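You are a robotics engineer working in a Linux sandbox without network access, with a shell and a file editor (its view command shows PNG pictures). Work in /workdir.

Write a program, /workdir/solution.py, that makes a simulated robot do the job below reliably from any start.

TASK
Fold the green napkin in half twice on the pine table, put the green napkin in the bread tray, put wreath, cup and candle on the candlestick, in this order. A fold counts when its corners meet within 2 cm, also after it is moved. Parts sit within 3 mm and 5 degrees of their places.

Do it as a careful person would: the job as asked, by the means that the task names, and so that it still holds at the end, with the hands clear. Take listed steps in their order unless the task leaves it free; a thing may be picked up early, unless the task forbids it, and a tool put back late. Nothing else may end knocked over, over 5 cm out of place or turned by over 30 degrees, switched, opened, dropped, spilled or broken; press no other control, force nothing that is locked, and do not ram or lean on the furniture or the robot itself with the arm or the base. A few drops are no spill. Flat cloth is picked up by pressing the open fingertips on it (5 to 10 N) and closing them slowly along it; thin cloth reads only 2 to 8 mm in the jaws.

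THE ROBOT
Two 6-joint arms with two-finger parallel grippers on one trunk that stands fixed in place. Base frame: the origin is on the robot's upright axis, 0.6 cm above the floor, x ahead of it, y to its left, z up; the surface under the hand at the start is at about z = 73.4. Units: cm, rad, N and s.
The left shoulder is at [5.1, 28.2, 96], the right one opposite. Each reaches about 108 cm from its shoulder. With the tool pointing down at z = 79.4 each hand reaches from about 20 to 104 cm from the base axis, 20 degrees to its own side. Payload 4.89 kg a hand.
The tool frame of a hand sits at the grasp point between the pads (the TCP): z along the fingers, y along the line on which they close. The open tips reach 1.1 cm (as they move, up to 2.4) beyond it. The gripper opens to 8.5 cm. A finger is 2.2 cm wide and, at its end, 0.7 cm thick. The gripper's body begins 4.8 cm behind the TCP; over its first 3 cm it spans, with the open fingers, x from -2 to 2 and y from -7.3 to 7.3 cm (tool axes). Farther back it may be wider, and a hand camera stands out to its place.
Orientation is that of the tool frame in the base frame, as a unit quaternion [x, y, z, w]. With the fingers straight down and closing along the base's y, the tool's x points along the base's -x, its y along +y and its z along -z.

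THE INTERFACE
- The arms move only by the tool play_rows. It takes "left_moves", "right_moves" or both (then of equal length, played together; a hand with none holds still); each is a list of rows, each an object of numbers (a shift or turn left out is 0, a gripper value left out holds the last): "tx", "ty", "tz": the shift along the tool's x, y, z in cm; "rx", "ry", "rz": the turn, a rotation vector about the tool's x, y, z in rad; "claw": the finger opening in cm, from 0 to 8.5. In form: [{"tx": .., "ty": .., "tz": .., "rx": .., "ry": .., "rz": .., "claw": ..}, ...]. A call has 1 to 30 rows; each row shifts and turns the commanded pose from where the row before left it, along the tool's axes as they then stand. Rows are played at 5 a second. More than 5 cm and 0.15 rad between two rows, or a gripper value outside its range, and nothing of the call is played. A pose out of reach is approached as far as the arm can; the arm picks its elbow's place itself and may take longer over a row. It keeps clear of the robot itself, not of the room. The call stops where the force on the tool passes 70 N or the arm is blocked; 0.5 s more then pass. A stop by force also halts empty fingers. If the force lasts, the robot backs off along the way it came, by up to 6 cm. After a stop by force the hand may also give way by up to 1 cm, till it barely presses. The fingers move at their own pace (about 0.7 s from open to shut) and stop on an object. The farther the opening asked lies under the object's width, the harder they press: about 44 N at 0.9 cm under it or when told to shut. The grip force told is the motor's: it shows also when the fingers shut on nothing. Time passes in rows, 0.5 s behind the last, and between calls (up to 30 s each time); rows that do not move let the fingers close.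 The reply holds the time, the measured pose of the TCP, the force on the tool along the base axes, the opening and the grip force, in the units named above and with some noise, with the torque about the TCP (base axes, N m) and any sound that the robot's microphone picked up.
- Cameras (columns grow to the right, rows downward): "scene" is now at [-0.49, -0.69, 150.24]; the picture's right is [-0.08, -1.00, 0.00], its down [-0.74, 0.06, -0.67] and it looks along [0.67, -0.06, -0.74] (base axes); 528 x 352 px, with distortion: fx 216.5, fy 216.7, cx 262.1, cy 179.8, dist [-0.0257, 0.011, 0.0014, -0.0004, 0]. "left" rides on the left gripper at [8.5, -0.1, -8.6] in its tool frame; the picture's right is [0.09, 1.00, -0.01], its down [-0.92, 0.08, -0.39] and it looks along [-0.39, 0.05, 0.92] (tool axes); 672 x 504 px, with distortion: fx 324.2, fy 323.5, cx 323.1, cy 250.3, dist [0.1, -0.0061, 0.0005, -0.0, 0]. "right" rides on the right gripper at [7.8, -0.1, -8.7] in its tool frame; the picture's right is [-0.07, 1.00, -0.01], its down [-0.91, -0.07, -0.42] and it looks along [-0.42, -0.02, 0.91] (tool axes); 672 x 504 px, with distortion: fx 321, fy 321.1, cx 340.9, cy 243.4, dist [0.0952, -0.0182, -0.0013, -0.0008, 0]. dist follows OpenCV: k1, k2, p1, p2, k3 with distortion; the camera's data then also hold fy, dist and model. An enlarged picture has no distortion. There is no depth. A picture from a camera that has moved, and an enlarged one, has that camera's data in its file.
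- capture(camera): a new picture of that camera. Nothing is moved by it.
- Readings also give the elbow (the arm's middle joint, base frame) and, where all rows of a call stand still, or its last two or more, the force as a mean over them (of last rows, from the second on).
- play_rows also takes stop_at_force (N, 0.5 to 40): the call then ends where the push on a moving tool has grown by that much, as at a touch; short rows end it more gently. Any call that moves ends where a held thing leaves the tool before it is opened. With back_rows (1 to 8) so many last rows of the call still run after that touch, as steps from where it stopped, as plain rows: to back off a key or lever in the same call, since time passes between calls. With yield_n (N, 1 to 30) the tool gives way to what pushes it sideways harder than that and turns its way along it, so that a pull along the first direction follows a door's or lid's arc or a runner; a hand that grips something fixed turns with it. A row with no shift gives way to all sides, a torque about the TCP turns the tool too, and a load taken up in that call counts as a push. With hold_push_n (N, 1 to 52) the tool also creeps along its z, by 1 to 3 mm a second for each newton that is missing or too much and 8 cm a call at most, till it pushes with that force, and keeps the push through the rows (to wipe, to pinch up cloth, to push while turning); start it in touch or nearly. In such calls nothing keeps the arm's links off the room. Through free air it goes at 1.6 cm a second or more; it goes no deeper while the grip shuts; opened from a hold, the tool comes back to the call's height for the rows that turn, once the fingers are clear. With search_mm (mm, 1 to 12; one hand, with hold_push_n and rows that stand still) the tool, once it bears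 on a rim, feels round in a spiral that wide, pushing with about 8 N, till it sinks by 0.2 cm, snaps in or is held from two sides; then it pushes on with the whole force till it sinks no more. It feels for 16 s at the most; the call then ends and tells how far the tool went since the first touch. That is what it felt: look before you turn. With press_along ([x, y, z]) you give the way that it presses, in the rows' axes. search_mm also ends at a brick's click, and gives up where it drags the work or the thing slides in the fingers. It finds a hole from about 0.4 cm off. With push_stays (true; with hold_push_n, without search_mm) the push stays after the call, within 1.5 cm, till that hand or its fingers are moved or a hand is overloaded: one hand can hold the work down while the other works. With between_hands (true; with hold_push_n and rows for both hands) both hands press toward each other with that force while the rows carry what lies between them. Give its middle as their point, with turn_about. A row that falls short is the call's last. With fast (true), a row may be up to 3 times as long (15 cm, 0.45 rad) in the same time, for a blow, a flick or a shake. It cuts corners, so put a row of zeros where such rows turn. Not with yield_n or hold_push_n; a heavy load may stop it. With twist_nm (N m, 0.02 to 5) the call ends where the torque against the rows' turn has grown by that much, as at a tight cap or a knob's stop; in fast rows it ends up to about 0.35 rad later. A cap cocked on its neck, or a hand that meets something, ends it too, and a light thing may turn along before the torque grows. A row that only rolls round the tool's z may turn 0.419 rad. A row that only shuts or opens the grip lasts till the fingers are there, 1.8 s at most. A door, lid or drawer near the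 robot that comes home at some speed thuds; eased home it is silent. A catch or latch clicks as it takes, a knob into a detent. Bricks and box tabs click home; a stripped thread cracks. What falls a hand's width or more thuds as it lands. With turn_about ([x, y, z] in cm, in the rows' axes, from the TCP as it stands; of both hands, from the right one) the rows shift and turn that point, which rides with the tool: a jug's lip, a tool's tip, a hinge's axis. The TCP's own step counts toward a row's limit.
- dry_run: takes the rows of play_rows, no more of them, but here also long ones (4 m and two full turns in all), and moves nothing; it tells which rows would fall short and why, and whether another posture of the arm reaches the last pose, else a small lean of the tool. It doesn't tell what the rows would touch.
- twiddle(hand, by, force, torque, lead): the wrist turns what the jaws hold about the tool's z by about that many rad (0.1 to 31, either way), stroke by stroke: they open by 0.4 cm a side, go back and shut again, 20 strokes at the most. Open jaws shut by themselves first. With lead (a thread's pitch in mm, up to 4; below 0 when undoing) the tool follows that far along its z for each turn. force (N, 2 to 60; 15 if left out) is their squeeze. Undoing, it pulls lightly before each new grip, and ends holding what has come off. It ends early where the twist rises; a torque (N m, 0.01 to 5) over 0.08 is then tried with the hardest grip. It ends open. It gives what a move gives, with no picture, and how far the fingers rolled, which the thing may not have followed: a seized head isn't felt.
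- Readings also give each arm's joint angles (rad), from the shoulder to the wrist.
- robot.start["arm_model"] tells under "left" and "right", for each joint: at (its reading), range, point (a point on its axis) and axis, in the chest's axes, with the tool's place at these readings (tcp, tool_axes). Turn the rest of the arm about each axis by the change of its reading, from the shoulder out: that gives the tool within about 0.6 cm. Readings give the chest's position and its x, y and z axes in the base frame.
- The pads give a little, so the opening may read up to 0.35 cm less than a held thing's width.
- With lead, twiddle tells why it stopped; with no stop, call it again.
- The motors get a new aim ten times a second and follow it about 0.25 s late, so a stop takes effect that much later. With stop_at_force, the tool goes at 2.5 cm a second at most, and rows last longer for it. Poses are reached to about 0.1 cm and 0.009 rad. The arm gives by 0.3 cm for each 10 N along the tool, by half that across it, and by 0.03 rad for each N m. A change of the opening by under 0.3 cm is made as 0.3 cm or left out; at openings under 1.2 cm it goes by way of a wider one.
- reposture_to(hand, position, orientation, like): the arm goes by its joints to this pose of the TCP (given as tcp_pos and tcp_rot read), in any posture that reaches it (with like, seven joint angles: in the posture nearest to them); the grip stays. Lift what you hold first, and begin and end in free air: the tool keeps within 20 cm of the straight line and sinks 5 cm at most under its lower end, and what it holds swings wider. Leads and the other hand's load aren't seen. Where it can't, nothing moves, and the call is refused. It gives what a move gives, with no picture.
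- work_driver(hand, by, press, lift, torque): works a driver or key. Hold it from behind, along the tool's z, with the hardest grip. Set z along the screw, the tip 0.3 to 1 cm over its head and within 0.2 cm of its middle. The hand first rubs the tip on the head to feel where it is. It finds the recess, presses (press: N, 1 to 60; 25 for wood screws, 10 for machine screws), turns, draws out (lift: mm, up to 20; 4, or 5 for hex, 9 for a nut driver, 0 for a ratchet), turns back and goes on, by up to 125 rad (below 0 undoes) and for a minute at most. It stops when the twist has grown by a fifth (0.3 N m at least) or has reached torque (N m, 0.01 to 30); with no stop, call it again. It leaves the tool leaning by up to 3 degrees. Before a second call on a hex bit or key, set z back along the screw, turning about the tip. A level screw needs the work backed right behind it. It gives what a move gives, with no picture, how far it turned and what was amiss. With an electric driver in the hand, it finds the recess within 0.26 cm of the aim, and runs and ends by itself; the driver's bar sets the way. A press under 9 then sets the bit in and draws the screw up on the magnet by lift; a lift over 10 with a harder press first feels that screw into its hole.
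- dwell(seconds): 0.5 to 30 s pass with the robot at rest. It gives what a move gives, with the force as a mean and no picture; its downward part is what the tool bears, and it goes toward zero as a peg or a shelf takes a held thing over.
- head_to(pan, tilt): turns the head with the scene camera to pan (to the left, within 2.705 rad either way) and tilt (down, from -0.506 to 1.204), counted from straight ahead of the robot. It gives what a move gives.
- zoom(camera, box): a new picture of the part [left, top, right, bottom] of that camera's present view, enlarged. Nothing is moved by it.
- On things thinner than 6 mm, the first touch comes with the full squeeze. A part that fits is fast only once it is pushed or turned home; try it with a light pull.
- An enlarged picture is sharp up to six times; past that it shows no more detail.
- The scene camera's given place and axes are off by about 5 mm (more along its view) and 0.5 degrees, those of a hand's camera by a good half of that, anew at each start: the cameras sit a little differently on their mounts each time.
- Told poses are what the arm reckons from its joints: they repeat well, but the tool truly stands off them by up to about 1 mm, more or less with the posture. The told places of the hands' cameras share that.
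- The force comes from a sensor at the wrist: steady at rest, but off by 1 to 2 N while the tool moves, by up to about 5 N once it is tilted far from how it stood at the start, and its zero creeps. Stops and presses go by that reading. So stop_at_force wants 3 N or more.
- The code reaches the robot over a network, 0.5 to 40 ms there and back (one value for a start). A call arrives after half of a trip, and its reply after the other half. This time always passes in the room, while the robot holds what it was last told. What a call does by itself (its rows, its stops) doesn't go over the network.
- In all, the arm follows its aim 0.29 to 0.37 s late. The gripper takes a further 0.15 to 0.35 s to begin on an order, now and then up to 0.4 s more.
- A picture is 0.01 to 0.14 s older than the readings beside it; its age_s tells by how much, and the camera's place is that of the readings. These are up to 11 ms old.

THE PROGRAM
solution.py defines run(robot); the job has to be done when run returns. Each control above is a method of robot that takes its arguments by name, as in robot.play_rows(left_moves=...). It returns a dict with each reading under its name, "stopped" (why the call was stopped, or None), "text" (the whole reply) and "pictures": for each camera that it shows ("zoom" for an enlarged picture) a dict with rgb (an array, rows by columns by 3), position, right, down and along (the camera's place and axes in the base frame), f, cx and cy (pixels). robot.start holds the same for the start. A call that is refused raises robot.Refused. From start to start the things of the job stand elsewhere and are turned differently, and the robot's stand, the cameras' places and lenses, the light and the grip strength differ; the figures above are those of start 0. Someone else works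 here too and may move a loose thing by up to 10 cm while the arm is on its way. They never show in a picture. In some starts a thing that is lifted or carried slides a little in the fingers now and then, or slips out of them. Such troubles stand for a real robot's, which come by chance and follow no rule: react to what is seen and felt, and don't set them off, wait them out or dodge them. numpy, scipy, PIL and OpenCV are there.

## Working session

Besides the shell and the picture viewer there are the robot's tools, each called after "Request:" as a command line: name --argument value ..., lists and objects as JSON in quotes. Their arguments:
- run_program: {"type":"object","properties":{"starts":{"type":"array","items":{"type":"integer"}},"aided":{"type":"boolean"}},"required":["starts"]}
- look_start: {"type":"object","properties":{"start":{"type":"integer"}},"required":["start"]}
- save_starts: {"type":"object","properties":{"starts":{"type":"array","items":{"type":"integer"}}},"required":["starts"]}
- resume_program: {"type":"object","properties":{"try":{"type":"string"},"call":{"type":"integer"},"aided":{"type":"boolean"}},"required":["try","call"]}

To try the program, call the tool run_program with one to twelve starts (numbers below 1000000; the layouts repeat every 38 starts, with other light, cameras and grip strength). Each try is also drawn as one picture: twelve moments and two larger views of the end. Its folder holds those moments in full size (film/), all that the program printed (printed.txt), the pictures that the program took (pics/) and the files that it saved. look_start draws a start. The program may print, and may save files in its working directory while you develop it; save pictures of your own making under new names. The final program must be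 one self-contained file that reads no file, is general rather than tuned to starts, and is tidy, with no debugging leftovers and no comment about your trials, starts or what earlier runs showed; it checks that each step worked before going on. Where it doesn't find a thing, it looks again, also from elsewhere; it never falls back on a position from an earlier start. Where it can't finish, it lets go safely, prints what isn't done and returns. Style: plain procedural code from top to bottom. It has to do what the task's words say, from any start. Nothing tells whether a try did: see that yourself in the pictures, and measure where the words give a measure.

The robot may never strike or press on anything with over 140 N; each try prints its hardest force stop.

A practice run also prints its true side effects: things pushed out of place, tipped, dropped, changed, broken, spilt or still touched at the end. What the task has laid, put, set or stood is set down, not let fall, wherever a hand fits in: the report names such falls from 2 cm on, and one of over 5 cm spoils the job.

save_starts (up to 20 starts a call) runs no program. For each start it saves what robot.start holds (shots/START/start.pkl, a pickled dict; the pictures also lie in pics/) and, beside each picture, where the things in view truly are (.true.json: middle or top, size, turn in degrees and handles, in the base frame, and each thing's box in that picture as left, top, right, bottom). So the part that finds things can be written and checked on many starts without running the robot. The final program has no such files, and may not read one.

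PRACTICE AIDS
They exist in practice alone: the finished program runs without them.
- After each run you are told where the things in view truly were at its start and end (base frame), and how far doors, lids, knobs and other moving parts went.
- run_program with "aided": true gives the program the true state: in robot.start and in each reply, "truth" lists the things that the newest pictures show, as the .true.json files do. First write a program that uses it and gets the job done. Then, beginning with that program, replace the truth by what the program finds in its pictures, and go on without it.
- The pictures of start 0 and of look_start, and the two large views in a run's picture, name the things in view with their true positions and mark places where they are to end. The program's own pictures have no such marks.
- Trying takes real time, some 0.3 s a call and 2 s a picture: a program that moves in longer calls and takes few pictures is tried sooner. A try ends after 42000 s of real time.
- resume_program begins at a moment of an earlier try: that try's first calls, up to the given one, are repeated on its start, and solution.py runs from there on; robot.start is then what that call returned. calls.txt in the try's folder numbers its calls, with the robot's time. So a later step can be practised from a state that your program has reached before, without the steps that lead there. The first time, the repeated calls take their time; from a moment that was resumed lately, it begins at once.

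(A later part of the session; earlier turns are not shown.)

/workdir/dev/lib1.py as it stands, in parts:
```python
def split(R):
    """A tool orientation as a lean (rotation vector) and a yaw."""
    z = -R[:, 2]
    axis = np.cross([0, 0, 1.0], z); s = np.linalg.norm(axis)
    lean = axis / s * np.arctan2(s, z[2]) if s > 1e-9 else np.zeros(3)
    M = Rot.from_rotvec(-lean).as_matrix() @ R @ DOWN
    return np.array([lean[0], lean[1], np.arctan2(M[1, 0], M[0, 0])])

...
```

Request:
run_program --starts '[1924,1925,1926,1927,1928,1929,1930,1931,1932,1933,1934,1935]'

```text
start 1924: the program ran to its end; ended at 318 s after 305 calls; force stops 0; side effects: none; picture: runs/053_start1924/film.png
truly, at the start (base frame, cm): green napkin middle [59.3, 2.8, 73.3], its own corners [[36.2, 19.1, 73.3], [43.0, -20.3, 73.3], [82.4, -13.5, 73.3], [75.6, 25.9, 73.3]], 100% lying open; pine table top [68.6, -46.6, 73.2], turned -175.0 degrees; bread tray top [64.5, -31.5, 73.9], turned -84.0 degrees; brass candlestick middle [80.9, 39.6, 77.9], turned 63.0 degrees; leaf wreath middle [41.8, 30.0, 74.0], turned -166.0 degrees; drip cup middle [59.0, 33.1, 74.0], turned -58.0 degrees; red candle middle [33.6, 34.7, 74.6], turned 88.0 degrees; candle rest middle [33.6, 35.1, 73.8], turned -92.0 degrees; bread tray middle [64.5, -31.5, 74.5], turned -84.0 degrees
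truly, at the end (base frame, cm): green napkin middle [64.1, -31.3, 74.4], its own corners [[55.1, -24.3, 75.0], [55.2, -23.9, 75.0], [54.7, -23.7, 74.4], [54.7, -23.7, 75.2]], 25% lying open; pine table top [68.6, -46.6, 73.2], turned -175.0 degrees; bread tray top [64.5, -31.5, 73.9], turned -84.0 degrees; brass candlestick middle [80.9, 39.6, 77.9], turned 62.0 degrees; leaf wreath middle [80.9, 39.5, 74.9], turned -164.0 degrees; drip cup middle [81.0, 39.6, 81.0], turned -59.0 degrees; red candle middle [81.0, 39.5, 87.2], turned -52.0 degrees
truly, parts that move: door lever turns from 0 (shut) to 40 (open) degrees: -0 at the start, -0 to -0 on the way, -0 at the end

start 1925: the program ran to its end; ended at 296 s after 308 calls; force stops 0; side effects: none; picture: runs/053_start1925/film.png
truly, at the start (base frame, cm): green napkin middle [60.9, 0.0, 74.3], its own corners [[40.6, 19.7, 74.3], [41.3, -20.3, 74.3], [81.3, -19.7, 74.3], [80.6, 20.3, 74.3]], 100% lying open; pine table top [67.6, -48.6, 74.3], turned 180.0 degrees; bread tray top [52.1, -35.5, 74.8], turned -98.0 degrees; brass candlestick middle [79.1, 32.4, 79.0], turned 26.0 degrees; leaf wreath middle [53.8, 33.9, 75.0], turned 95.0 degrees; drip cup middle [67.6, 29.0, 75.0], turned 72.0 degrees; red candle middle [38.7, 33.2, 75.6], turned 87.0 degrees; candle rest middle [38.9, 34.3, 74.8], turned -132.0 degrees; bread tray middle [52.1, -35.5, 75.4], turned -98.0 degrees
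truly, at the end (base frame, cm): green napkin middle [52.1, -34.9, 75.6], its own corners [[45.7, -24.7, 75.9], [45.6, -24.7, 75.8], [45.2, -24.5, 75.5], [45.0, -24.9, 75.9]], 24% lying open; pine table top [67.6, -48.6, 74.3], turned 180.0 degrees; bread tray top [52.1, -35.5, 74.8], turned -98.0 degrees; brass candlestick middle [79.1, 32.4, 79.0], turned 26.0 degrees; leaf wreath middle [79.1, 32.3, 76.0], turned 103.0 degrees; drip cup middle [79.1, 32.4, 82.0], turned 71.0 degrees; red candle middle [79.1, 32.3, 88.1], turned -48.0 degrees
truly, parts that move: door lever turns from 0 (shut) to 40 (open) degrees: -0 at the start, -0 to -0 on the way, -0 at the end

start 1926: the program ran to its end; ended at 352 s after 383 calls; force stops 0; side effects: none; picture: runs/053_start1926/film.png
truly, at the start (base frame, cm): green napkin middle [72.8, 15.9, 74.0], its own corners [[50.2, 32.9, 74.0], [55.7, -6.7, 74.0], [95.3, -1.2, 74.0], [89.8, 38.4, 74.0]], 100% lying open; pine table top [86.8, -31.8, 74.0], turned -174.0 degrees; bread tray top [72.8, -20.9, 74.6], turned -80.0 degrees; brass candlestick middle [81.7, 47.7, 78.7], turned -17.0 degrees; leaf wreath middle [63.4, 51.7, 74.7], turned -80.0 degrees; drip cup middle [70.6, 43.3, 74.7], turned -86.0 degrees; red candle middle [47.7, 45.7, 75.3], turned 101.0 degrees; candle rest middle [47.7, 46.0, 74.5], turned -79.0 degrees; bread tray middle [72.8, -20.9, 75.3], turned -80.0 degrees
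truly, at the end (base frame, cm): green napkin middle [71.3, -21.2, 75.3], its own corners [[62.6, -14.0, 75.8], [62.1, -13.8, 75.8], [61.9, -13.8, 75.8], [62.5, -13.4, 75.8]], 24% lying open; pine table top [86.8, -31.8, 74.0], turned -174.0 degrees; bread tray top [72.8, -20.9, 74.6], turned -80.0 degrees; brass candlestick middle [81.8, 47.7, 78.7], turned -17.0 degrees; leaf wreath middle [81.8, 47.7, 75.7], turned -80.0 degrees; drip cup middle [81.8, 47.7, 81.7], turned -84.0 degrees; red candle middle [81.7, 47.7, 88.0], turned -45.0 degrees

start 1927: the program ran to its end; ended at 308 s after 309 calls; force stops 0; side effects: none; picture: runs/053_start1927/film.png
truly, at the start (base frame, cm): green napkin middle [61.3, -5.6, 74.1], its own corners [[44.1, 16.9, 74.1], [38.9, -22.8, 74.1], [78.6, -28.0, 74.1], [83.7, 11.7, 74.1]], 100% lying open; pine table top [63.4, -56.2, 74.0], turned 174.0 degrees; bread tray top [59.0, -41.9, 74.6], turned -107.0 degrees; brass candlestick middle [77.8, 24.6, 79.0], turned -59.0 degrees; leaf wreath middle [56.4, 29.4, 74.8], turned 4.0 degrees; drip cup middle [61.4, 18.7, 74.8], turned -102.0 degrees; red candle middle [43.8, 26.2, 75.4], turned -115.0 degrees; candle rest middle [44.3, 25.5, 74.6], turned -164.0 degrees; bread tray middle [59.0, -41.9, 75.2], turned -107.0 degrees
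truly, at the end (base frame, cm): green napkin middle [58.5, -41.5, 75.1], its own corners [[52.8, -30.6, 75.4], [52.8, -30.9, 75.0], [52.2, -30.9, 74.6], [52.5, -30.9, 75.4]], 24% lying open; pine table top [63.4, -56.2, 74.0], turned 174.0 degrees; bread tray top [59.0, -41.9, 74.6], turned -107.0 degrees; brass candlestick middle [71.4, 29.8, 79.0], turned -61.0 degrees; leaf wreath middle [71.5, 29.7, 75.8], turned 4.0 degrees; drip cup middle [71.4, 29.7, 82.1], turned -102.0 degrees; red candle middle [71.3, 29.8, 88.6], turned -58.0 degrees

start 1928: the program ran to its end; ended at 292 s after 297 calls; force stops 0; side effects: none; picture: runs/053_start1928/film.png
truly, at the start (base frame, cm): green napkin middle [66.6, 4.6, 74.9], its own corners [[47.7, 25.6, 74.9], [45.7, -14.4, 74.9], [85.6, -16.4, 74.9], [87.6, 23.6, 74.9]], 100% lying open; pine table top [74.1, -46.8, 74.9], turned 177.0 degrees; bread tray top [69.9, -31.2, 75.5], turned -90.0 degrees; brass candlestick middle [74.5, 31.8, 79.6], turned 102.0 degrees; leaf wreath middle [62.9, 37.7, 75.7], turned -98.0 degrees; drip cup middle [59.9, 28.5, 75.7], turned 90.0 degrees; red candle middle [47.2, 37.1, 76.3], turned 96.0 degrees; candle rest middle [47.2, 37.5, 75.4], turned -84.0 degrees; bread tray middle [69.9, -31.2, 76.2], turned -90.0 degrees
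truly, at the end (base frame, cm): green napkin middle [69.2, -31.6, 76.1], its own corners [[61.5, -22.7, 77.5], [61.4, -23.5, 77.3], [61.1, -23.2, 77.3], [60.7, -23.4, 77.9]], 24% lying open; pine table top [74.1, -46.8, 74.9], turned 177.0 degrees; bread tray top [69.9, -31.2, 75.5], turned -90.0 degrees; brass candlestick middle [74.5, 31.8, 79.6], turned 102.0 degrees; leaf wreath middle [74.6, 31.9, 76.6], turned -99.0 degrees; drip cup middle [74.5, 31.7, 82.6], turned 90.0 degrees; red candle middle [74.5, 31.7, 88.8], turned -55.0 degrees

start 1929: the program ran to its end; ended at 302 s after 324 calls; force stops 0; side effects: none; picture: runs/053_start1929/film.png
truly, at the start (base frame, cm): green napkin middle [73.0, -4.9, 74.5], its own corners [[51.7, 13.7, 74.5], [54.4, -26.2, 74.5], [94.3, -23.6, 74.5], [91.7, 16.3, 74.5]], 100% lying open; pine table top [80.3, -55.5, 74.4], turned -179.0 degrees; bread tray top [73.9, -42.5, 75.0], turned -86.0 degrees; brass candlestick middle [82.1, 22.3, 79.4], turned -75.0 degrees; leaf wreath middle [60.6, 30.2, 75.2], turned -84.0 degrees; drip cup middle [68.4, 19.1, 75.2], turned -93.0 degrees; red candle middle [50.8, 26.9, 75.8], turned -98.0 degrees; candle rest middle [50.7, 26.8, 75.0], turned -54.0 degrees; bread tray middle [73.9, -42.5, 75.6], turned -86.0 degrees
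truly, at the end (base frame, cm): green napkin middle [73.5, -42.2, 75.7], its own corners [[64.9, -34.6, 75.3], [64.7, -34.8, 75.1], [64.6, -34.0, 75.1], [64.5, -34.7, 75.4]], 24% lying open; pine table top [80.3, -55.5, 74.4], turned -179.0 degrees; bread tray top [73.9, -42.5, 75.0], turned -86.0 degrees; brass candlestick middle [88.9, 21.8, 79.4], turned -74.0 degrees; leaf wreath middle [88.8, 21.7, 76.2], turned -84.0 degrees; drip cup middle [89.0, 21.7, 82.6], turned -93.0 degrees; red candle middle [88.9, 21.8, 89.1], turned -50.0 degrees; candle rest middle [50.7, 26.8, 75.0], turned -54.0 degrees
truly, parts that move: door lever turns from 0 (shut) to 40 (open) degrees: -0 at the start, -0 to -0 on the way, -0 at the end

start 1930: the program ran to its end; ended at 330 s after 344 calls; force stops 0; side effects: none; picture: runs/053_start1930/film.png
truly, at the start (base frame, cm): green napkin middle [50.6, 8.1, 73.9], its own corners [[29.1, 26.5, 73.9], [32.3, -13.4, 73.9], [72.1, -10.2, 73.9], [69.0, 29.6, 73.9]], 100% lying open; pine table top [68.4, -43.1, 73.9], turned -176.0 degrees; bread tray top [58.2, -30.7, 74.5], turned -87.0 degrees; brass candlestick middle [77.5, 34.4, 78.7], turned 13.0 degrees; leaf wreath middle [45.8, 35.9, 74.7], turned 101.0 degrees; drip cup middle [60.9, 37.2, 74.7], turned -60.0 degrees; red candle middle [32.0, 34.7, 75.3], turned 91.0 degrees; candle rest middle [32.0, 35.1, 74.4], turned -89.0 degrees; bread tray middle [58.2, -30.7, 75.2], turned -87.0 degrees
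truly, at the end (base frame, cm): green napkin middle [57.7, -30.6, 75.6], its own corners [[49.8, -22.2, 76.3], [49.8, -22.0, 76.3], [49.3, -21.7, 76.2], [49.5, -22.0, 76.3]], 23% lying open; pine table top [68.4, -43.1, 73.9], turned -176.0 degrees; bread tray top [58.2, -30.7, 74.5], turned -87.0 degrees; brass candlestick middle [77.5, 34.4, 78.7], turned 13.0 degrees; leaf wreath middle [77.6, 34.5, 75.6], turned 104.0 degrees; drip cup middle [77.6, 34.4, 81.8], turned -60.0 degrees; red candle middle [77.5, 34.5, 88.2], turned -48.0 degrees
truly, parts that move: door lever turns from 0 (shut) to 40 (open) degrees: -0 at the start, -0 to -0 on the way, -0 at the end

start 1931: the program ran to its end; ended at 313 s after 326 calls; force stops 0; side effects: none; picture: runs/053_start1931/film.png
truly, at the start (base frame, cm): green napkin middle [62.3, -12.4, 74.9], its own corners [[43.2, 8.4, 74.9], [41.6, -31.5, 74.9], [81.5, -33.1, 74.9], [83.1, 6.8, 74.9]], 100% lying open; pine table top [68.2, -62.2, 74.9], turned 177.0 degrees; bread tray top [52.6, -47.7, 75.5], turned -94.0 degrees; brass candlestick middle [88.2, 3.2, 79.6], turned 4.0 degrees; leaf wreath middle [65.2, 27.2, 75.7], turned 22.0 degrees; drip cup middle [71.9, 14.6, 75.7], turned -99.0 degrees; red candle middle [46.5, 19.8, 76.2], turned -176.0 degrees; candle rest middle [46.5, 20.7, 75.4], turned -138.0 degrees; bread tray middle [52.6, -47.7, 76.1], turned -94.0 degrees
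truly, at the end (base frame, cm): green napkin middle [51.5, -47.6, 76.1], its own corners [[44.2, -38.4, 76.5], [43.8, -38.7, 76.6], [43.9, -38.0, 76.5], [43.5, -38.6, 76.7]], 24% lying open; pine table top [68.2, -62.2, 74.9], turned 177.0 degrees; bread tray top [52.6, -47.7, 75.5], turned -94.0 degrees; brass candlestick middle [88.2, 3.2, 79.6], turned 4.0 degrees; leaf wreath middle [88.2, 3.1, 76.6], turned 22.0 degrees; drip cup middle [88.2, 3.1, 82.6], turned -99.0 degrees; red candle middle [88.1, 3.2, 88.8], turned -64.0 degrees

start 1932: the program ran to its end; ended at 409 s after 358 calls; force stops 0; side effects: none; picture: runs/053_start1932/film.png
truly, at the start (base frame, cm): green napkin middle [58.7, -5.6, 73.1], its own corners [[40.5, 16.0, 73.1], [37.1, -23.8, 73.1], [77.0, -27.2, 73.1], [80.3, 12.7, 73.1]], 100% lying open; pine table top [66.8, -55.3, 73.1], turned 178.0 degrees; bread tray top [56.2, -39.8, 73.7], turned -93.0 degrees; brass candlestick middle [77.5, 28.2, 77.8], turned 179.0 degrees; leaf wreath middle [57.9, 29.9, 73.8], turned -81.0 degrees; drip cup middle [60.4, 19.6, 73.8], turned -85.0 degrees; red candle middle [40.4, 30.0, 74.4], turned 159.0 degrees; candle rest middle [40.9, 31.0, 73.6], turned -69.0 degrees; bread tray middle [56.2, -39.8, 74.3], turned -93.0 degrees
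truly, at the end (base frame, cm): green napkin middle [55.9, -41.0, 74.1], its own corners [[48.6, -31.8, 74.9], [47.8, -31.6, 74.6], [47.5, -31.6, 73.8], [47.8, -32.8, 74.8]], 25% lying open; pine table top [66.8, -55.3, 73.1], turned 178.0 degrees; bread tray top [56.4, -41.6, 73.7], turned -93.0 degrees; brass candlestick middle [77.5, 28.2, 77.8], turned 179.0 degrees; leaf wreath middle [77.6, 28.1, 74.8], turned -82.0 degrees; drip cup middle [77.5, 28.2, 80.8], turned -86.0 degrees; red candle middle [77.5, 28.2, 86.9], turned -62.0 degrees
truly, parts that move: door lever turns from 0 (shut) to 40 (open) degrees: -0 at the start, -0 to -0 on the way, -0 at the end

start 1933: the program ran to its end; ended at 354 s after 407 calls; force stops 0; side effects: none; picture: runs/053_start1933/film.png
truly, at the start (base frame, cm): green napkin middle [58.6, -10.3, 74.9], its own corners [[39.1, 10.2, 74.9], [38.2, -29.8, 74.9], [78.2, -30.8, 74.9], [79.1, 9.2, 74.9]], 100% lying open; pine table top [68.4, -59.4, 74.9], turned 178.0 degrees; bread tray top [59.3, -46.4, 75.5], turned -90.0 degrees; brass candlestick middle [80.4, 21.2, 79.7], turned -67.0 degrees; leaf wreath middle [54.3, 26.5, 75.6], turned -95.0 degrees; drip cup middle [54.9, 16.4, 75.6], turned -69.0 degrees; red candle middle [40.1, 22.8, 76.3], turned 86.0 degrees; bread tray middle [59.3, -46.4, 76.2], turned -90.0 degrees; candle rest middle [40.1, 23.2, 75.4], turned -94.0 degrees
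truly, at the end (base frame, cm): green napkin middle [58.6, -46.4, 76.0], its own corners [[50.9, -38.0, 76.1], [49.6, -38.0, 76.1], [49.2, -38.1, 75.8], [50.6, -37.6, 76.2]], 25% lying open; pine table top [68.4, -59.4, 74.9], turned 178.0 degrees; bread tray top [59.3, -46.4, 75.5], turned -90.0 degrees; brass candlestick middle [76.2, 14.3, 79.7], turned -67.0 degrees; leaf wreath middle [76.3, 14.1, 76.6], turned -96.0 degrees; drip cup middle [76.3, 14.3, 82.8], turned -68.0 degrees; red candle middle [76.2, 14.3, 89.2], turned -53.0 degrees
truly, parts that move: door lever turns from 0 (shut) to 40 (open) degrees: -0 at the start, -0 to -0 on the way, -0 at the end

start 1934: the program ran to its end; ended at 442 s after 384 calls; force stops 0; side effects: none; picture: runs/053_start1934/film.png
truly, at the start (base frame, cm): green napkin middle [71.6, 2.3, 73.2], its own corners [[50.6, 21.2, 73.2], [52.7, -18.8, 73.2], [92.6, -16.6, 73.2], [90.5, 23.3, 73.2]], 100% lying open; pine table top [83.5, -47.1, 73.2], turned -178.0 degrees; bread tray top [64.2, -33.2, 73.8], turned -84.0 degrees; brass candlestick middle [88.2, 31.1, 77.9], turned 137.0 degrees; leaf wreath middle [63.1, 30.9, 73.9], turned 87.0 degrees; drip cup middle [73.8, 31.1, 73.9], turned -84.0 degrees; red candle middle [50.3, 31.2, 74.5], turned 46.0 degrees; candle rest middle [50.3, 31.5, 73.7], turned -89.0 degrees; bread tray middle [64.2, -33.2, 74.4], turned -84.0 degrees
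truly, at the end (base frame, cm): green napkin middle [64.3, -34.6, 74.5], its own corners [[55.3, -27.4, 74.3], [55.2, -27.1, 74.3], [54.8, -26.4, 74.1], [55.1, -26.9, 74.3]], 24% lying open; pine table top [83.5, -47.1, 73.2], turned -178.0 degrees; bread tray top [64.5, -35.0, 73.8], turned -83.0 degrees; brass candlestick middle [88.2, 31.1, 77.9], turned 137.0 degrees; leaf wreath middle [88.4, 31.1, 74.9], turned 83.0 degrees; drip cup middle [88.3, 31.0, 80.9], turned -89.0 degrees; red candle middle [88.2, 31.0, 87.2], turned -49.0 degrees

start 1935: the program ran to its end; ended at 390 s after 345 calls; force stops 0; side effects: none; picture: runs/053_start1935/film.png
truly, at the start (base frame, cm): green napkin middle [68.0, -6.0, 75.0], its own corners [[49.8, 15.7, 75.0], [46.4, -24.2, 75.0], [86.2, -27.6, 75.0], [89.7, 12.2, 75.0]], 100% lying open; pine table top [72.2, -56.2, 75.0], turned 174.0 degrees; bread tray top [65.0, -42.2, 75.6], turned -101.0 degrees; brass candlestick middle [92.9, 25.0, 79.6], turned 5.0 degrees; leaf wreath middle [67.2, 29.7, 75.7], turned -84.0 degrees; drip cup middle [77.2, 20.7, 75.7], turned -85.0 degrees; red candle middle [55.8, 28.0, 76.3], turned 77.0 degrees; candle rest middle [55.9, 28.3, 75.5], turned -103.0 degrees; bread tray middle [65.0, -42.2, 76.3], turned -101.0 degrees
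truly, at the end (base frame, cm): green napkin middle [64.0, -43.9, 76.3], its own corners [[57.7, -34.4, 76.6], [57.9, -33.6, 76.0], [57.6, -33.0, 76.0], [57.3, -34.5, 76.6]], 24% lying open; pine table top [72.2, -56.2, 75.0], turned 174.0 degrees; bread tray top [64.9, -43.9, 75.6], turned -101.0 degrees; brass candlestick middle [83.6, 26.1, 79.6], turned 5.0 degrees; leaf wreath middle [83.7, 26.3, 76.6], turned -84.0 degrees; drip cup middle [83.6, 26.0, 82.6], turned -85.0 degrees; red candle middle [83.6, 26.1, 88.8], turned -59.0 degrees; candle rest middle [55.9, 28.3, 75.5], turned -103.0 degrees
truly, parts that move: door lever turns from 0 (shut) to 40 (open) degrees: -0 at the start, -0 to -0 on the way, -0 at the end
```

```bash
cd /workdir/runs; cat 053_*/printed.txt; cmp /workdir/solution.py /workdir/dev/final_053.py && echo same; ls 053_start1935/pics | grep png | tr '\n' ' ' | cut -c1-2200; echo; cat $(ls 053_start1935/pics/*.json | sed -n 80p) | head -c 900
```

```text
same
000_left.png 000_right.png 000_scene.png 002_scene.png 003_left.png 004_right.png 006_scene.png 007_zoom.png 009_left.png 010_right.png 012_left.png 013_right.png 016_left.png 017_right.png 019_left.png 020_right.png 022_left.png 023_right.png 030_scene.png 031_zoom.png 032_scene.png 033_zoom.png 034_left.png 036_scene.png 037_zoom.png 070_scene.png 071_zoom.png 072_scene.png 073_zoom.png 074_scene.png 075_zoom.png 076_left.png 077_right.png 081_scene.png 082_zoom.png 083_left.png 084_right.png 089_scene.png 090_zoom.png 091_left.png 092_right.png 097_scene.png 098_zoom.png 099_left.png 100_right.png 118_scene.png 119_zoom.png 120_left.png 121_right.png 124_left.png 125_right.png 128_left.png 129_right.png 137_scene.png 138_zoom.png 139_left.png 140_right.png 141_scene.png 142_zoom.png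 143_scene.png 144_zoom.png 145_scene.png 146_zoom.png 147_left.png 148_right.png 152_scene.png 153_zoom.png 154_left.png 155_right.png 161_scene.png 162_zoom.png 163_left.png 164_right.png 183_scene.png 184_zoom.png 185_left.png 186_right.png 189_left.png 190_right.png 198_scene.png 199_zoom.png 200_left.png 201_right.png 202_scene.png 203_zoom.png 204_scene.png 205_zoom.png 206_scene.png 207_zoom.png 208_scene.png 209_zoom.png 210_scene.png 211_zoom.png 212_left.png 213_right.png 217_scene.png 218_zoom.png 219_left.png 220_right.png 227_scene.png 228_zoom.png 229_left.png 230_right.png 239_scene.png 240_zoom.png 245_scene.png 246_zoom.png 250_scene.png 251_zoom.png 252_scene.png 253_zoom.png 256_left.png 257_zoom.png 259_left.png 262_left.png 263_zoom.png 264_left.png 265_zoom.png 268_left.png 272_left.png 273_zoom.png 275_left.png 276_zoom.png 281_left.png 282_zoom.png 284_left.png 285_zoom.png 293_left.png 294_zoom.png 295_left.png 296_zoom.png 299_left.png 302_left.png 303_zoom.png 305_left.png 306_zoom.png 312_left.png 313_zoom.png 315_left.png 316_zoom.png 322_scene.png 323_zoom.png 325_left.png 328_left.png 329_zoom.png 332_left.png 333_zoom.png 336_left.png 337_zoom.png 348_left.png 349_zoom.png 350_scene.png 351_zoom.png 353_left.png 354_zoom.png 355_scene.png 356_zoom.png 359_left.png 360_zoom.png 361_scene.png 362_zoom.png 366_left.png 367_zoom.png 368_scene.png 369_zoo

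{"position": [-0.55, 0.01, 150.13], "right": [0.0008, -1.0, 0.0], "down": [-0.7512, -0.0007, -0.66], "along": [0.66, 0.0005, -0.7512], "f": 271.8, "cx": 274.6, "cy": 175.2, "fy": 272.0, "dist": [-0.059, 0.0018, -0.0027, 0.0002, 0], "model": "radial", "age_s": 0.017}
```

```bash
cd /workdir/runs && python3 - <<'E'
import cv2,numpy as np,glob
d='053_start1935'
T={int(l.split()[0]):l.split()[1] for l in open(d+'/calls.txt') if l[0].isdigit()}
names=['037_zoom','144_zoom','253_zoom','256_left','259_left','275_left','281_left','293_left','299_left','302_left','312_left','322_scene']
ims=[]
for n in names:
    im=cv2.resize(cv2.imread(f'{d}/pics/{n}.png'),(400,280),interpolation=cv2.INTER_AREA); cv2.putText(im,n,(5,15),0,0.5,(0,255,255),1); ims.append(im)
cv2.imwrite('/workdir/dev/v.png',np.vstack([np.hstack(ims[i:i+4]) for i in range(0,12,4)]))
E
sed -n '215,275p' 053_start1935/calls.txt | tr '\n' ';' | cut -c1-1700
```

```text
215 253.6 s play_rows;216 257.5 s play_rows;217 262.9 s play_rows;218 262.9 s capture;219 263.0 s zoom;220 264.4 s play_rows;221 265.7 s play_rows;222 270.6 s play_rows;223 272.0 s play_rows;224 272.1 s capture;225 272.1 s zoom;226 274.6 s play_rows;227 275.7 s play_rows;228 278.9 s play_rows;229 278.9 s capture;230 278.9 s zoom;231 279.5 s capture;232 279.6 s zoom;233 279.7 s dry_run;234 282.7 s play_rows;235 282.8 s capture;236 282.8 s zoom;237 285.6 s play_rows;238 285.6 s capture;239 285.9 s dry_run;240 288.4 s play_rows;241 288.4 s capture;242 288.5 s zoom;243 289.2 s capture;244 289.2 s zoom;245 290.6 s play_rows;246 293.0 s play_rows;247 293.1 s capture;248 293.3 s dry_run;249 295.8 s play_rows;250 295.8 s capture;251 295.9 s zoom;252 297.8 s play_rows;253 297.8 s capture;254 297.9 s zoom;255 300.5 s play_rows;256 302.3 s play_rows;257 304.4 s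 play_rows;258 306.3 s play_rows;259 306.3 s capture;260 306.3 s zoom;261 307.9 s play_rows;262 307.9 s capture;263 308.0 s zoom;264 316.1 s play_rows;265 317.8 s play_rows;266 318.8 s play_rows;267 318.9 s dry_run;268 320.1 s play_rows;269 321.6 s play_rows;270 321.6 s capture;271 321.7 s zoom;272 322.5 s capture;273 322.5 s zoom;274 323.8 s play_rows;275 326.2 s play_rows;
```

View /workdir/dev/v.png

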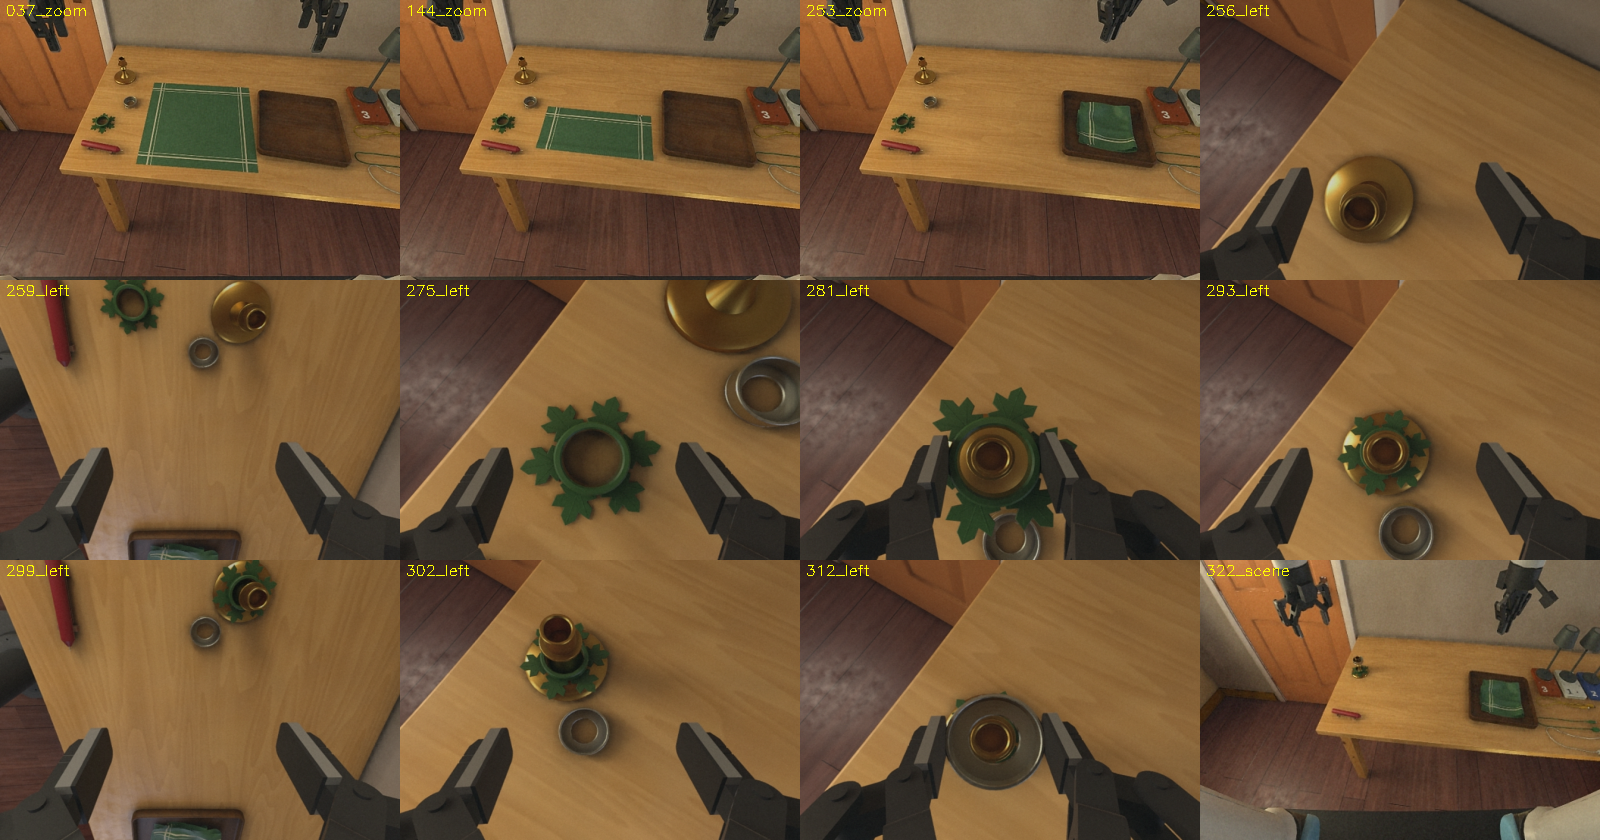

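Request:
run_program --starts '[1936,1937,1941,1943,1946,1949,1951,1952,1956,1957,1958,1961]'

```text
start 1936: the program ran to its end; ended at 293 s after 305 calls; force stops 0; side effects: none; picture: runs/054_start1936/film.png
truly, at the start (base frame, cm): green napkin middle [69.2, 2.9, 74.3], its own corners [[50.1, 23.7, 74.3], [48.4, -16.3, 74.3], [88.3, -18.0, 74.3], [90.0, 22.0, 74.3]], 100% lying open; pine table top [76.6, -46.8, 74.2], turned 177.0 degrees; bread tray top [76.2, -32.4, 74.8], turned -92.0 degrees; brass candlestick middle [81.9, 39.5, 79.1], turned -111.0 degrees; leaf wreath middle [67.9, 39.0, 75.0], turned 23.0 degrees; drip cup middle [68.5, 29.6, 75.0], turned -82.0 degrees; red candle middle [54.9, 37.0, 75.6], turned -83.0 degrees; candle rest middle [54.8, 36.8, 74.8], turned -44.0 degrees
truly, at the end (base frame, cm): green napkin middle [76.1, -32.4, 75.6], its own corners [[68.9, -23.4, 75.9], [69.8, -22.6, 76.2], [68.4, -22.3, 76.1], [68.6, -23.3, 76.0]], 24% lying open; pine table top [76.6, -46.8, 74.2], turned 177.0 degrees; bread tray top [76.2, -32.4, 74.8], turned -92.0 degrees; brass candlestick middle [81.9, 39.5, 79.1], turned -111.0 degrees; leaf wreath middle [82.0, 39.4, 76.0], turned 22.0 degrees; drip cup middle [82.0, 39.5, 82.3], turned -73.0 degrees; red candle middle [81.9, 39.6, 88.8], turned -55.0 degrees
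truly, parts that move: door lever turns from 0 (shut) to 40 (open) degrees: -0 at the start, -0 to -0 on the way, -0 at the end

start 1937: the program ran to its end; ended at 316 s after 326 calls; force stops 0; side effects: none; picture: runs/054_start1937/film.png
truly, at the start (base frame, cm): green napkin middle [63.1, -9.3, 74.4], its own corners [[44.0, 11.5, 74.4], [42.2, -28.4, 74.4], [82.2, -30.2, 74.4], [84.0, 9.7, 74.4]], 100% lying open; pine table top [64.2, -60.6, 74.4], turned 179.0 degrees; bread tray top [52.5, -44.7, 75.0], turned -92.0 degrees; brass candlestick middle [88.1, 16.0, 79.2], turned -121.0 degrees; leaf wreath middle [51.5, 23.4, 75.2], turned -16.0 degrees; drip cup middle [71.6, 17.8, 75.2], turned 165.0 degrees; red candle middle [38.2, 23.4, 75.7], turned -111.0 degrees; candle rest middle [38.2, 23.4, 74.9], turned -160.0 degrees; bread tray middle [52.5, -44.7, 75.7], turned -92.0 degrees
truly, at the end (base frame, cm): green napkin middle [52.5, -44.3, 75.4], its own corners [[44.5, -36.2, 76.2], [44.6, -35.3, 76.4], [44.5, -35.4, 76.2], [44.0, -36.0, 76.3]], 25% lying open; pine table top [64.2, -60.6, 74.4], turned 179.0 degrees; bread tray top [52.5, -44.7, 75.0], turned -92.0 degrees; brass candlestick middle [88.1, 16.0, 79.2], turned -121.0 degrees; leaf wreath middle [88.0, 15.9, 76.1], turned -16.0 degrees; drip cup middle [88.1, 16.0, 82.3], turned 165.0 degrees; red candle middle [88.1, 16.0, 88.8], turned -52.0 degrees
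truly, parts that move: door lever turns from 0 (shut) to 40 (open) degrees: -0 at the start, -0 to -0 on the way, -0 at the end

start 1941: the program ran to its end; ended at 314 s after 325 calls; force stops 0; side effects: none; picture: runs/054_start1941/film.png
truly, at the start (base frame, cm): green napkin middle [63.4, -2.4, 73.5], its own corners [[45.8, 19.7, 73.5], [41.2, -20.0, 73.5], [81.0, -24.6, 73.5], [85.6, 15.2, 73.5]], 100% lying open; pine table top [67.5, -54.2, 73.5], turned 173.0 degrees; bread tray top [57.4, -39.8, 74.1], turned -91.0 degrees; brass candlestick middle [83.8, 23.2, 78.4], turned 4.0 degrees; leaf wreath middle [59.1, 29.4, 74.3], turned -88.0 degrees; drip cup middle [71.7, 23.6, 74.3], turned -130.0 degrees; red candle middle [49.2, 32.5, 74.9], turned 88.0 degrees; candle rest middle [49.2, 32.9, 74.0], turned -92.0 degrees; bread tray middle [57.4, -39.8, 74.8], turned -91.0 degrees
truly, at the end (base frame, cm): green napkin middle [56.1, -39.9, 74.7], its own corners [[47.8, -31.0, 75.7], [48.4, -31.2, 75.6], [47.8, -30.8, 74.6], [47.8, -32.0, 75.6]], 24% lying open; pine table top [67.5, -54.2, 73.5], turned 173.0 degrees; bread tray top [57.4, -39.8, 74.1], turned -91.0 degrees; brass candlestick middle [83.8, 23.2, 78.4], turned 4.0 degrees; leaf wreath middle [83.9, 23.3, 75.3], turned -85.0 degrees; drip cup middle [83.8, 23.2, 81.5], turned -129.0 degrees; red candle middle [83.9, 23.2, 87.9], turned -58.0 degrees

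start 1943: the program ran to its end; ended at 338 s after 331 calls; force stops 0; side effects: none; picture: runs/054_start1943/film.png
truly, at the start (base frame, cm): green napkin middle [53.4, 5.3, 74.1], its own corners [[33.2, 25.1, 74.1], [33.5, -14.9, 74.1], [73.5, -14.6, 74.1], [73.2, 25.4, 74.1]], 100% lying open; pine table top [69.6, -44.9, 74.0], turned -177.0 degrees; bread tray top [63.2, -34.2, 74.7], turned -88.0 degrees; brass candlestick middle [73.4, 36.5, 78.9], turned 168.0 degrees; leaf wreath middle [48.5, 41.3, 74.8], turned 44.0 degrees; drip cup middle [62.8, 29.7, 74.8], turned -91.0 degrees; red candle middle [39.3, 36.7, 75.3], turned -172.0 degrees; bread tray middle [63.2, -34.2, 75.3], turned -88.0 degrees; candle rest middle [38.7, 35.7, 74.6], turned -53.0 degrees
truly, at the end (base frame, cm): green napkin middle [62.2, -34.2, 75.4], its own corners [[54.2, -26.2, 76.8], [53.7, -25.6, 76.8], [53.4, -25.3, 76.9], [53.7, -26.3, 77.0]], 25% lying open; pine table top [69.6, -44.9, 74.0], turned -177.0 degrees; bread tray top [63.2, -34.2, 74.7], turned -88.0 degrees; brass candlestick middle [73.4, 36.5, 78.9], turned 168.0 degrees; leaf wreath middle [73.6, 36.5, 75.8], turned 52.0 degrees; drip cup middle [73.5, 36.5, 81.9], turned -87.0 degrees; red candle middle [73.4, 36.5, 88.3], turned -59.0 degrees
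truly, parts that move: door lever turns from 0 (shut) to 40 (open) degrees: -0 at the start, -0 to -0 on the way, -0 at the end

start 1946: the program ran to its end; ended at 322 s after 316 calls; force stops 0; side effects: none; picture: runs/054_start1946/film.png
truly, at the start (base frame, cm): green napkin middle [60.2, -3.7, 73.1], its own corners [[40.8, 16.9, 73.1], [39.6, -23.1, 73.1], [79.6, -24.3, 73.1], [80.8, 15.7, 73.1]], 100% lying open; pine table top [63.8, -54.5, 73.1], turned 178.0 degrees; bread tray top [46.1, -41.5, 73.6], turned -92.0 degrees; brass candlestick middle [71.4, 28.1, 77.9], turned 180.0 degrees; leaf wreath middle [52.5, 34.1, 73.8], turned 159.0 degrees; drip cup middle [50.6, 20.5, 73.8], turned -99.0 degrees; red candle middle [36.8, 28.1, 74.5], turned 99.0 degrees; candle rest middle [36.7, 28.5, 73.6], turned -81.0 degrees; bread tray middle [46.1, -41.5, 74.2], turned -92.0 degrees
truly, at the end (base frame, cm): green napkin middle [45.9, -41.0, 74.3], its own corners [[38.1, -32.5, 74.1], [38.3, -32.0, 74.1], [37.4, -31.8, 74.2], [37.4, -32.4, 74.2]], 24% lying open; pine table top [63.8, -54.5, 73.1], turned 178.0 degrees; bread tray top [46.1, -41.5, 73.6], turned -92.0 degrees; brass candlestick middle [71.4, 28.1, 77.9], turned 180.0 degrees; leaf wreath middle [71.4, 28.0, 74.8], turned 158.0 degrees; drip cup middle [71.4, 28.0, 81.0], turned -99.0 degrees; red candle middle [71.4, 28.0, 87.3], turned -52.0 degrees
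truly, parts that move: door lever turns from 0 (shut) to 40 (open) degrees: -0 at the start, -0 to -0 on the way, -0 at the end

start 1949: the program ran to its end; ended at 487 s after 388 calls; force stops 0; side effects: none; picture: runs/054_start1949/film.png
truly, at the start (base frame, cm): green napkin middle [57.2, -4.5, 73.6], its own corners [[37.5, 15.8, 73.6], [36.9, -24.2, 73.6], [76.7, -24.8, 74.1], [77.5, 15.2, 73.6]], 100% lying open; pine table top [68.6, -53.3, 73.6], turned -177.0 degrees; bread tray top [65.1, -40.2, 74.2], turned -77.0 degrees; brass candlestick middle [70.5, 27.7, 78.4], turned 99.0 degrees; leaf wreath middle [47.0, 27.6, 74.4], turned -167.0 degrees; drip cup middle [60.9, 24.7, 74.4], turned -110.0 degrees; red candle middle [35.4, 27.8, 75.0], turned -164.0 degrees; bread tray middle [65.1, -40.2, 74.9], turned -77.0 degrees
truly, at the end (base frame, cm): green napkin middle [64.9, -42.2, 74.8], its own corners [[56.1, -35.1, 75.1], [55.0, -35.6, 74.7], [54.7, -35.4, 74.7], [55.6, -36.1, 75.0]], 25% lying open; pine table top [68.6, -53.3, 73.6], turned -177.0 degrees; bread tray top [65.8, -42.8, 74.2], turned -77.0 degrees; brass candlestick middle [70.6, 27.7, 78.4], turned 99.0 degrees; leaf wreath middle [70.6, 27.7, 75.3], turned -167.0 degrees; drip cup middle [70.7, 27.6, 81.5], turned -109.0 degrees; red candle middle [70.6, 27.6, 87.9], turned -53.0 degrees
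truly, parts that move: door lever turns from 0 (shut) to 40 (open) degrees: -0 at the start, -0 to -0 on the way, -0 at the end

start 1951: the program ran to its end; ended at 372 s after 381 calls; force stops 0; side effects: none; picture: runs/054_start1951/film.png
truly, at the start (base frame, cm): green napkin middle [77.2, 5.5, 73.2], its own corners [[55.3, 23.5, 73.2], [59.2, -16.3, 73.2], [99.0, -12.5, 73.2], [95.2, 27.3, 73.2]], 100% lying open; pine table top [85.3, -43.6, 73.2], turned -176.0 degrees; bread tray top [76.9, -29.5, 73.8], turned -85.0 degrees; brass candlestick middle [88.4, 36.5, 77.8], turned 124.0 degrees; leaf wreath middle [64.1, 41.2, 73.9], turned -77.0 degrees; drip cup middle [65.7, 32.6, 73.9], turned -111.0 degrees; red candle middle [49.5, 36.2, 74.5], turned 89.0 degrees; candle rest middle [49.5, 36.6, 73.7], turned -91.0 degrees; bread tray middle [76.9, -29.5, 74.4], turned -85.0 degrees
truly, at the end (base frame, cm): green napkin middle [76.3, -29.7, 74.5], its own corners [[67.9, -21.8, 74.7], [68.1, -21.9, 74.6], [67.5, -21.6, 74.7], [67.2, -22.2, 74.9]], 23% lying open; pine table top [85.3, -43.6, 73.2], turned -176.0 degrees; bread tray top [76.9, -29.5, 73.8], turned -85.0 degrees; brass candlestick middle [85.7, 28.9, 77.8], turned 130.0 degrees; leaf wreath middle [85.9, 29.0, 74.9], turned -64.0 degrees; drip cup middle [85.6, 28.9, 80.8], turned -110.0 degrees; red candle middle [85.7, 29.0, 87.0], turned -48.0 degrees
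truly, parts that move: door lever turns from 0 (shut) to 40 (open) degrees: -0 at the start, -0 to -0 on the way, -0 at the end

start 1952: the program ran to its end; ended at 350 s after 271 calls; force stops 0; side effects: none; picture: runs/054_start1952/film.png
truly, at the start (base frame, cm): green napkin middle [64.3, 5.0, 73.3], its own corners [[43.7, 24.3, 73.3], [45.0, -15.6, 73.3], [84.9, -14.4, 73.3], [83.6, 25.6, 73.3]], 100% lying open; pine table top [74.3, -44.5, 73.3], turned 179.0 degrees; bread tray top [69.8, -31.5, 73.8], turned -99.0 degrees; brass candlestick middle [89.1, 32.9, 77.9], turned -72.0 degrees; leaf wreath middle [59.5, 36.1, 74.0], turned -85.0 degrees; drip cup middle [74.2, 30.2, 74.0], turned -152.0 degrees; red candle middle [47.0, 39.5, 74.6], turned 87.0 degrees; candle rest middle [47.0, 39.8, 73.8], turned -93.0 degrees; bread tray middle [69.8, -31.5, 74.4], turned -99.0 degrees
truly, at the end (base frame, cm): green napkin middle [69.7, -33.6, 74.8], its own corners [[62.7, -24.7, 75.7], [64.7, -23.7, 75.5], [62.7, -23.6, 75.4], [62.5, -24.7, 75.8]], 23% lying open; pine table top [74.3, -44.5, 73.3], turned 179.0 degrees; bread tray top [69.9, -33.2, 73.8], turned -98.0 degrees; brass candlestick middle [89.1, 32.9, 77.9], turned -72.0 degrees; leaf wreath middle [89.2, 33.0, 74.9], turned -86.0 degrees; drip cup middle [74.2, 30.2, 74.0], turned -152.0 degrees; red candle middle [47.0, 39.5, 74.6], turned 87.0 degrees
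truly, parts that move: door lever turns from 0 (shut) to 40 (open) degrees: -0 at the start, -0 to -0 on the way, -0 at the end
Stopped because the candlestick was not found. Not done: wreath on the candlestick, cup on the candlestick, candle in the candlestick.

start 1956: the program ran to its end; ended at 384 s after 309 calls; force stops 0; side effects: none; picture: runs/054_start1956/film.png
truly, at the start (base frame, cm): green napkin middle [64.2, -1.8, 74.1], its own corners [[45.1, 19.1, 74.1], [43.3, -20.9, 74.1], [83.3, -22.7, 74.1], [85.1, 17.3, 74.1]], 100% lying open; pine table top [69.8, -51.3, 74.0], turned 177.0 degrees; bread tray top [56.4, -36.5, 74.6], turned -95.0 degrees; brass candlestick middle [78.8, 26.4, 78.8], turned 177.0 degrees; leaf wreath middle [56.5, 38.5, 74.8], turned 56.0 degrees; drip cup middle [59.3, 25.5, 74.8], turned -88.0 degrees; red candle middle [47.2, 31.6, 75.3], turned 170.0 degrees; candle rest middle [47.8, 32.3, 74.6], turned -43.0 degrees; bread tray middle [56.4, -36.5, 75.3], turned -95.0 degrees
truly, at the end (base frame, cm): green napkin middle [56.2, -37.9, 75.2], its own corners [[49.4, -28.2, 75.7], [49.3, -27.8, 75.4], [49.2, -27.8, 75.4], [48.5, -29.2, 76.1]], 24% lying open; pine table top [69.8, -51.3, 74.0], turned 177.0 degrees; bread tray top [56.9, -38.3, 74.6], turned -95.0 degrees; brass candlestick middle [78.8, 26.4, 78.8], turned 177.0 degrees; leaf wreath middle [78.7, 26.4, 75.8], turned 56.0 degrees; drip cup middle [78.8, 26.4, 81.9], turned -88.0 degrees; red candle middle [78.7, 26.4, 88.2], turned -64.0 degrees

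start 1957: the program ran to its end; ended at 299 s after 318 calls; force stops 0; side effects: none; picture: runs/054_start1957/film.png
truly, at the start (base frame, cm): green napkin middle [71.9, -10.3, 73.3], its own corners [[50.6, 8.3, 73.3], [53.4, -31.6, 73.3], [93.3, -28.8, 73.3], [90.5, 11.1, 73.3]], 100% lying open; pine table top [83.1, -60.3, 73.2], turned -180.0 degrees; bread tray top [64.4, -49.1, 73.9], turned -88.0 degrees; brass candlestick middle [93.3, 25.7, 78.1], turned -135.0 degrees; leaf wreath middle [72.6, 26.0, 74.0], turned -111.0 degrees; drip cup middle [73.5, 15.5, 74.0], turned -85.0 degrees; red candle middle [54.1, 23.1, 74.6], turned 71.0 degrees; bread tray middle [64.4, -49.1, 74.6], turned -88.0 degrees; candle rest middle [54.8, 24.2, 73.8], turned -60.0 degrees
truly, at the end (base frame, cm): green napkin middle [63.5, -49.0, 74.6], its own corners [[55.4, -40.6, 75.3], [55.7, -41.1, 75.1], [55.1, -40.6, 75.2], [54.8, -41.3, 75.4]], 24% lying open; pine table top [83.1, -60.3, 73.2], turned -180.0 degrees; bread tray top [64.4, -49.1, 73.9], turned -88.0 degrees; brass candlestick middle [93.3, 25.7, 78.1], turned -135.0 degrees; leaf wreath middle [93.3, 25.6, 75.0], turned -110.0 degrees; drip cup middle [93.3, 25.7, 81.2], turned -85.0 degrees; red candle middle [93.3, 25.7, 87.5], turned -51.0 degrees
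truly, parts that move: door lever turns from 0 (shut) to 40 (open) degrees: -0 at the start, -0 to -0 on the way, -0 at the end

start 1958: the program ran to its end; ended at 306 s after 324 calls; force stops 0; side effects: none; picture: runs/054_start1958/film.png
truly, at the start (base frame, cm): green napkin middle [58.7, 8.0, 74.1], its own corners [[38.6, 28.0, 74.1], [38.7, -12.0, 74.1], [78.7, -11.9, 74.1], [78.6, 28.1, 74.1]], 100% lying open; pine table top [68.1, -42.3, 74.1], turned -178.0 degrees; bread tray top [49.5, -30.5, 74.7], turned -92.0 degrees; brass candlestick middle [83.6, 38.7, 79.0], turned -178.0 degrees; leaf wreath middle [48.1, 45.8, 74.9], turned 19.0 degrees; drip cup middle [65.1, 32.8, 74.9], turned 147.0 degrees; red candle middle [38.6, 41.5, 75.5], turned 92.0 degrees; candle rest middle [38.6, 41.9, 74.6], turned -88.0 degrees; bread tray middle [49.5, -30.5, 75.4], turned -92.0 degrees
truly, at the end (base frame, cm): green napkin middle [48.9, -30.1, 75.2], its own corners [[41.4, -21.1, 75.4], [41.0, -20.8, 75.4], [40.1, -20.8, 75.3], [41.0, -21.4, 75.3]], 25% lying open; pine table top [68.1, -42.3, 74.1], turned -178.0 degrees; bread tray top [49.5, -30.5, 74.7], turned -92.0 degrees; brass candlestick middle [83.6, 38.7, 79.0], turned -178.0 degrees; leaf wreath middle [83.8, 38.8, 75.9], turned 20.0 degrees; drip cup middle [83.6, 38.7, 82.2], turned 147.0 degrees; red candle middle [83.5, 38.8, 88.8], turned -59.0 degrees; bread tray middle [49.5, -30.5, 75.4], turned -92.0 degrees
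truly, parts that move: door lever turns from 0 (shut) to 40 (open) degrees: -0 at the start, -0 to -0 on the way, -0 at the end

start 1961: the program ran to its end; ended at 323 s after 318 calls; force stops 0; side effects: none; picture: runs/054_start1961/film.png
truly, at the start (base frame, cm): green napkin middle [69.9, -6.3, 73.8], its own corners [[51.0, 14.7, 73.8], [48.9, -25.2, 73.8], [88.9, -27.3, 73.8], [91.0, 12.6, 73.8]], 100% lying open; pine table top [77.2, -57.7, 73.8], turned 177.0 degrees; bread tray top [65.9, -44.0, 74.4], turned -87.0 degrees; brass candlestick middle [97.0, 19.3, 78.7], turned 85.0 degrees; leaf wreath middle [77.5, 27.7, 74.6], turned -101.0 degrees; drip cup middle [80.8, 17.1, 74.6], turned 71.0 degrees; red candle middle [64.6, 23.0, 75.2], turned -160.0 degrees; candle rest middle [64.4, 23.3, 74.3], turned -69.0 degrees
truly, at the end (base frame, cm): green napkin middle [66.1, -43.9, 75.2], its own corners [[57.2, -35.9, 75.5], [57.4, -35.7, 75.3], [56.5, -35.6, 74.8], [57.0, -35.9, 75.8]], 24% lying open; pine table top [77.2, -57.7, 73.8], turned 177.0 degrees; bread tray top [65.9, -44.0, 74.4], turned -87.0 degrees; brass candlestick middle [97.3, 18.8, 78.7], turned 85.0 degrees; leaf wreath middle [97.3, 18.6, 75.6], turned -102.0 degrees; drip cup middle [97.2, 18.7, 81.8], turned 65.0 degrees; red candle middle [97.3, 18.8, 88.3], turned -56.0 degrees
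truly, parts that move: door lever turns from 0 (shut) to 40 (open) degrees: -0 at the start, -0 to -0 on the way, -0 at the end
```

```bash
cd /workdir/runs && grep -h "RESULT wreath" 044_*/log.txt | cut -c1-90; ls 054_start1952/pics | grep png | tail -32 | tr '\n' ' '; python3 - <<'E'
import cv2,numpy as np,glob
d='054_start1952'
fs=sorted(glob.glob(d+'/pics/*.png'))[-12:]
ims=[]
for f in fs:
    im=cv2.resize(cv2.imread(f),(400,300),interpolation=cv2.INTER_AREA); cv2.putText(im,f.split('/')[-1],(5,15),0,0.5,(0,255,255),1); ims.append(im)
cv2.imwrite('/workdir/dev/v.png',np.vstack([np.hstack(ims[i:i+4]) for i in range(0,12,4)]))
E
```

```text
  t 337.2 RESULT wreath [0.2, 0.0] bottom/s 0.1 tilt 0 s 9.3
  t 223.8 RESULT wreath [0.2, -0.02] bottom/s 0.1 tilt 0 s 9.7
  t 250.9 RESULT wreath [0.09, 0.11] bottom/s 0.1 tilt 0 s 9.8
  t 268.7 RESULT wreath [0.01, -0.1] bottom/s 0.1 tilt 0 s 9.8
  t 238.9 RESULT wreath [-0.1, -0.1] bottom/s 0.1 tilt 0 s 9.7
  t 241.6 RESULT wreath [0.0, 0.1] bottom/s 0.11 tilt 0 s 9.4
  t 229.1 RESULT wreath [-0.1, -0.1] bottom/s 0.09 tilt 0 s 9.6
  t 372.1 RESULT wreath [0.1, -0.01] bottom/s 0.1 tilt 0 s 10.0
  t 229.6 RESULT wreath [-0.1, 0.0] bottom/s 0.1 tilt 0 s 9.8
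  t 262.9 RESULT wreath [0.0, 0.0] bottom/s 0.1 tilt 0 s 9.4
  t 237.3 RESULT wreath [-0.1, -0.1] bottom/s 0.1 tilt 0 s 9.9
221_scene.png 222_zoom.png 223_left.png 224_right.png 233_scene.png 234_zoom.png 239_scene.png 240_zoom.png 244_scene.png 245_zoom.png 246_scene.png 247_zoom.png 250_left.png 251_zoom.png 252_left.png 253_zoom.png 255_left.png 258_left.png 259_zoom.png 261_left.png 262_zoom.png 268_left.png 269_zoom.png 277_left.png 278_zoom.png 281_left.png 283_scene.png 284_zoom.png 286_left.png 288_left.png 290_left.png 293_right.png 
```

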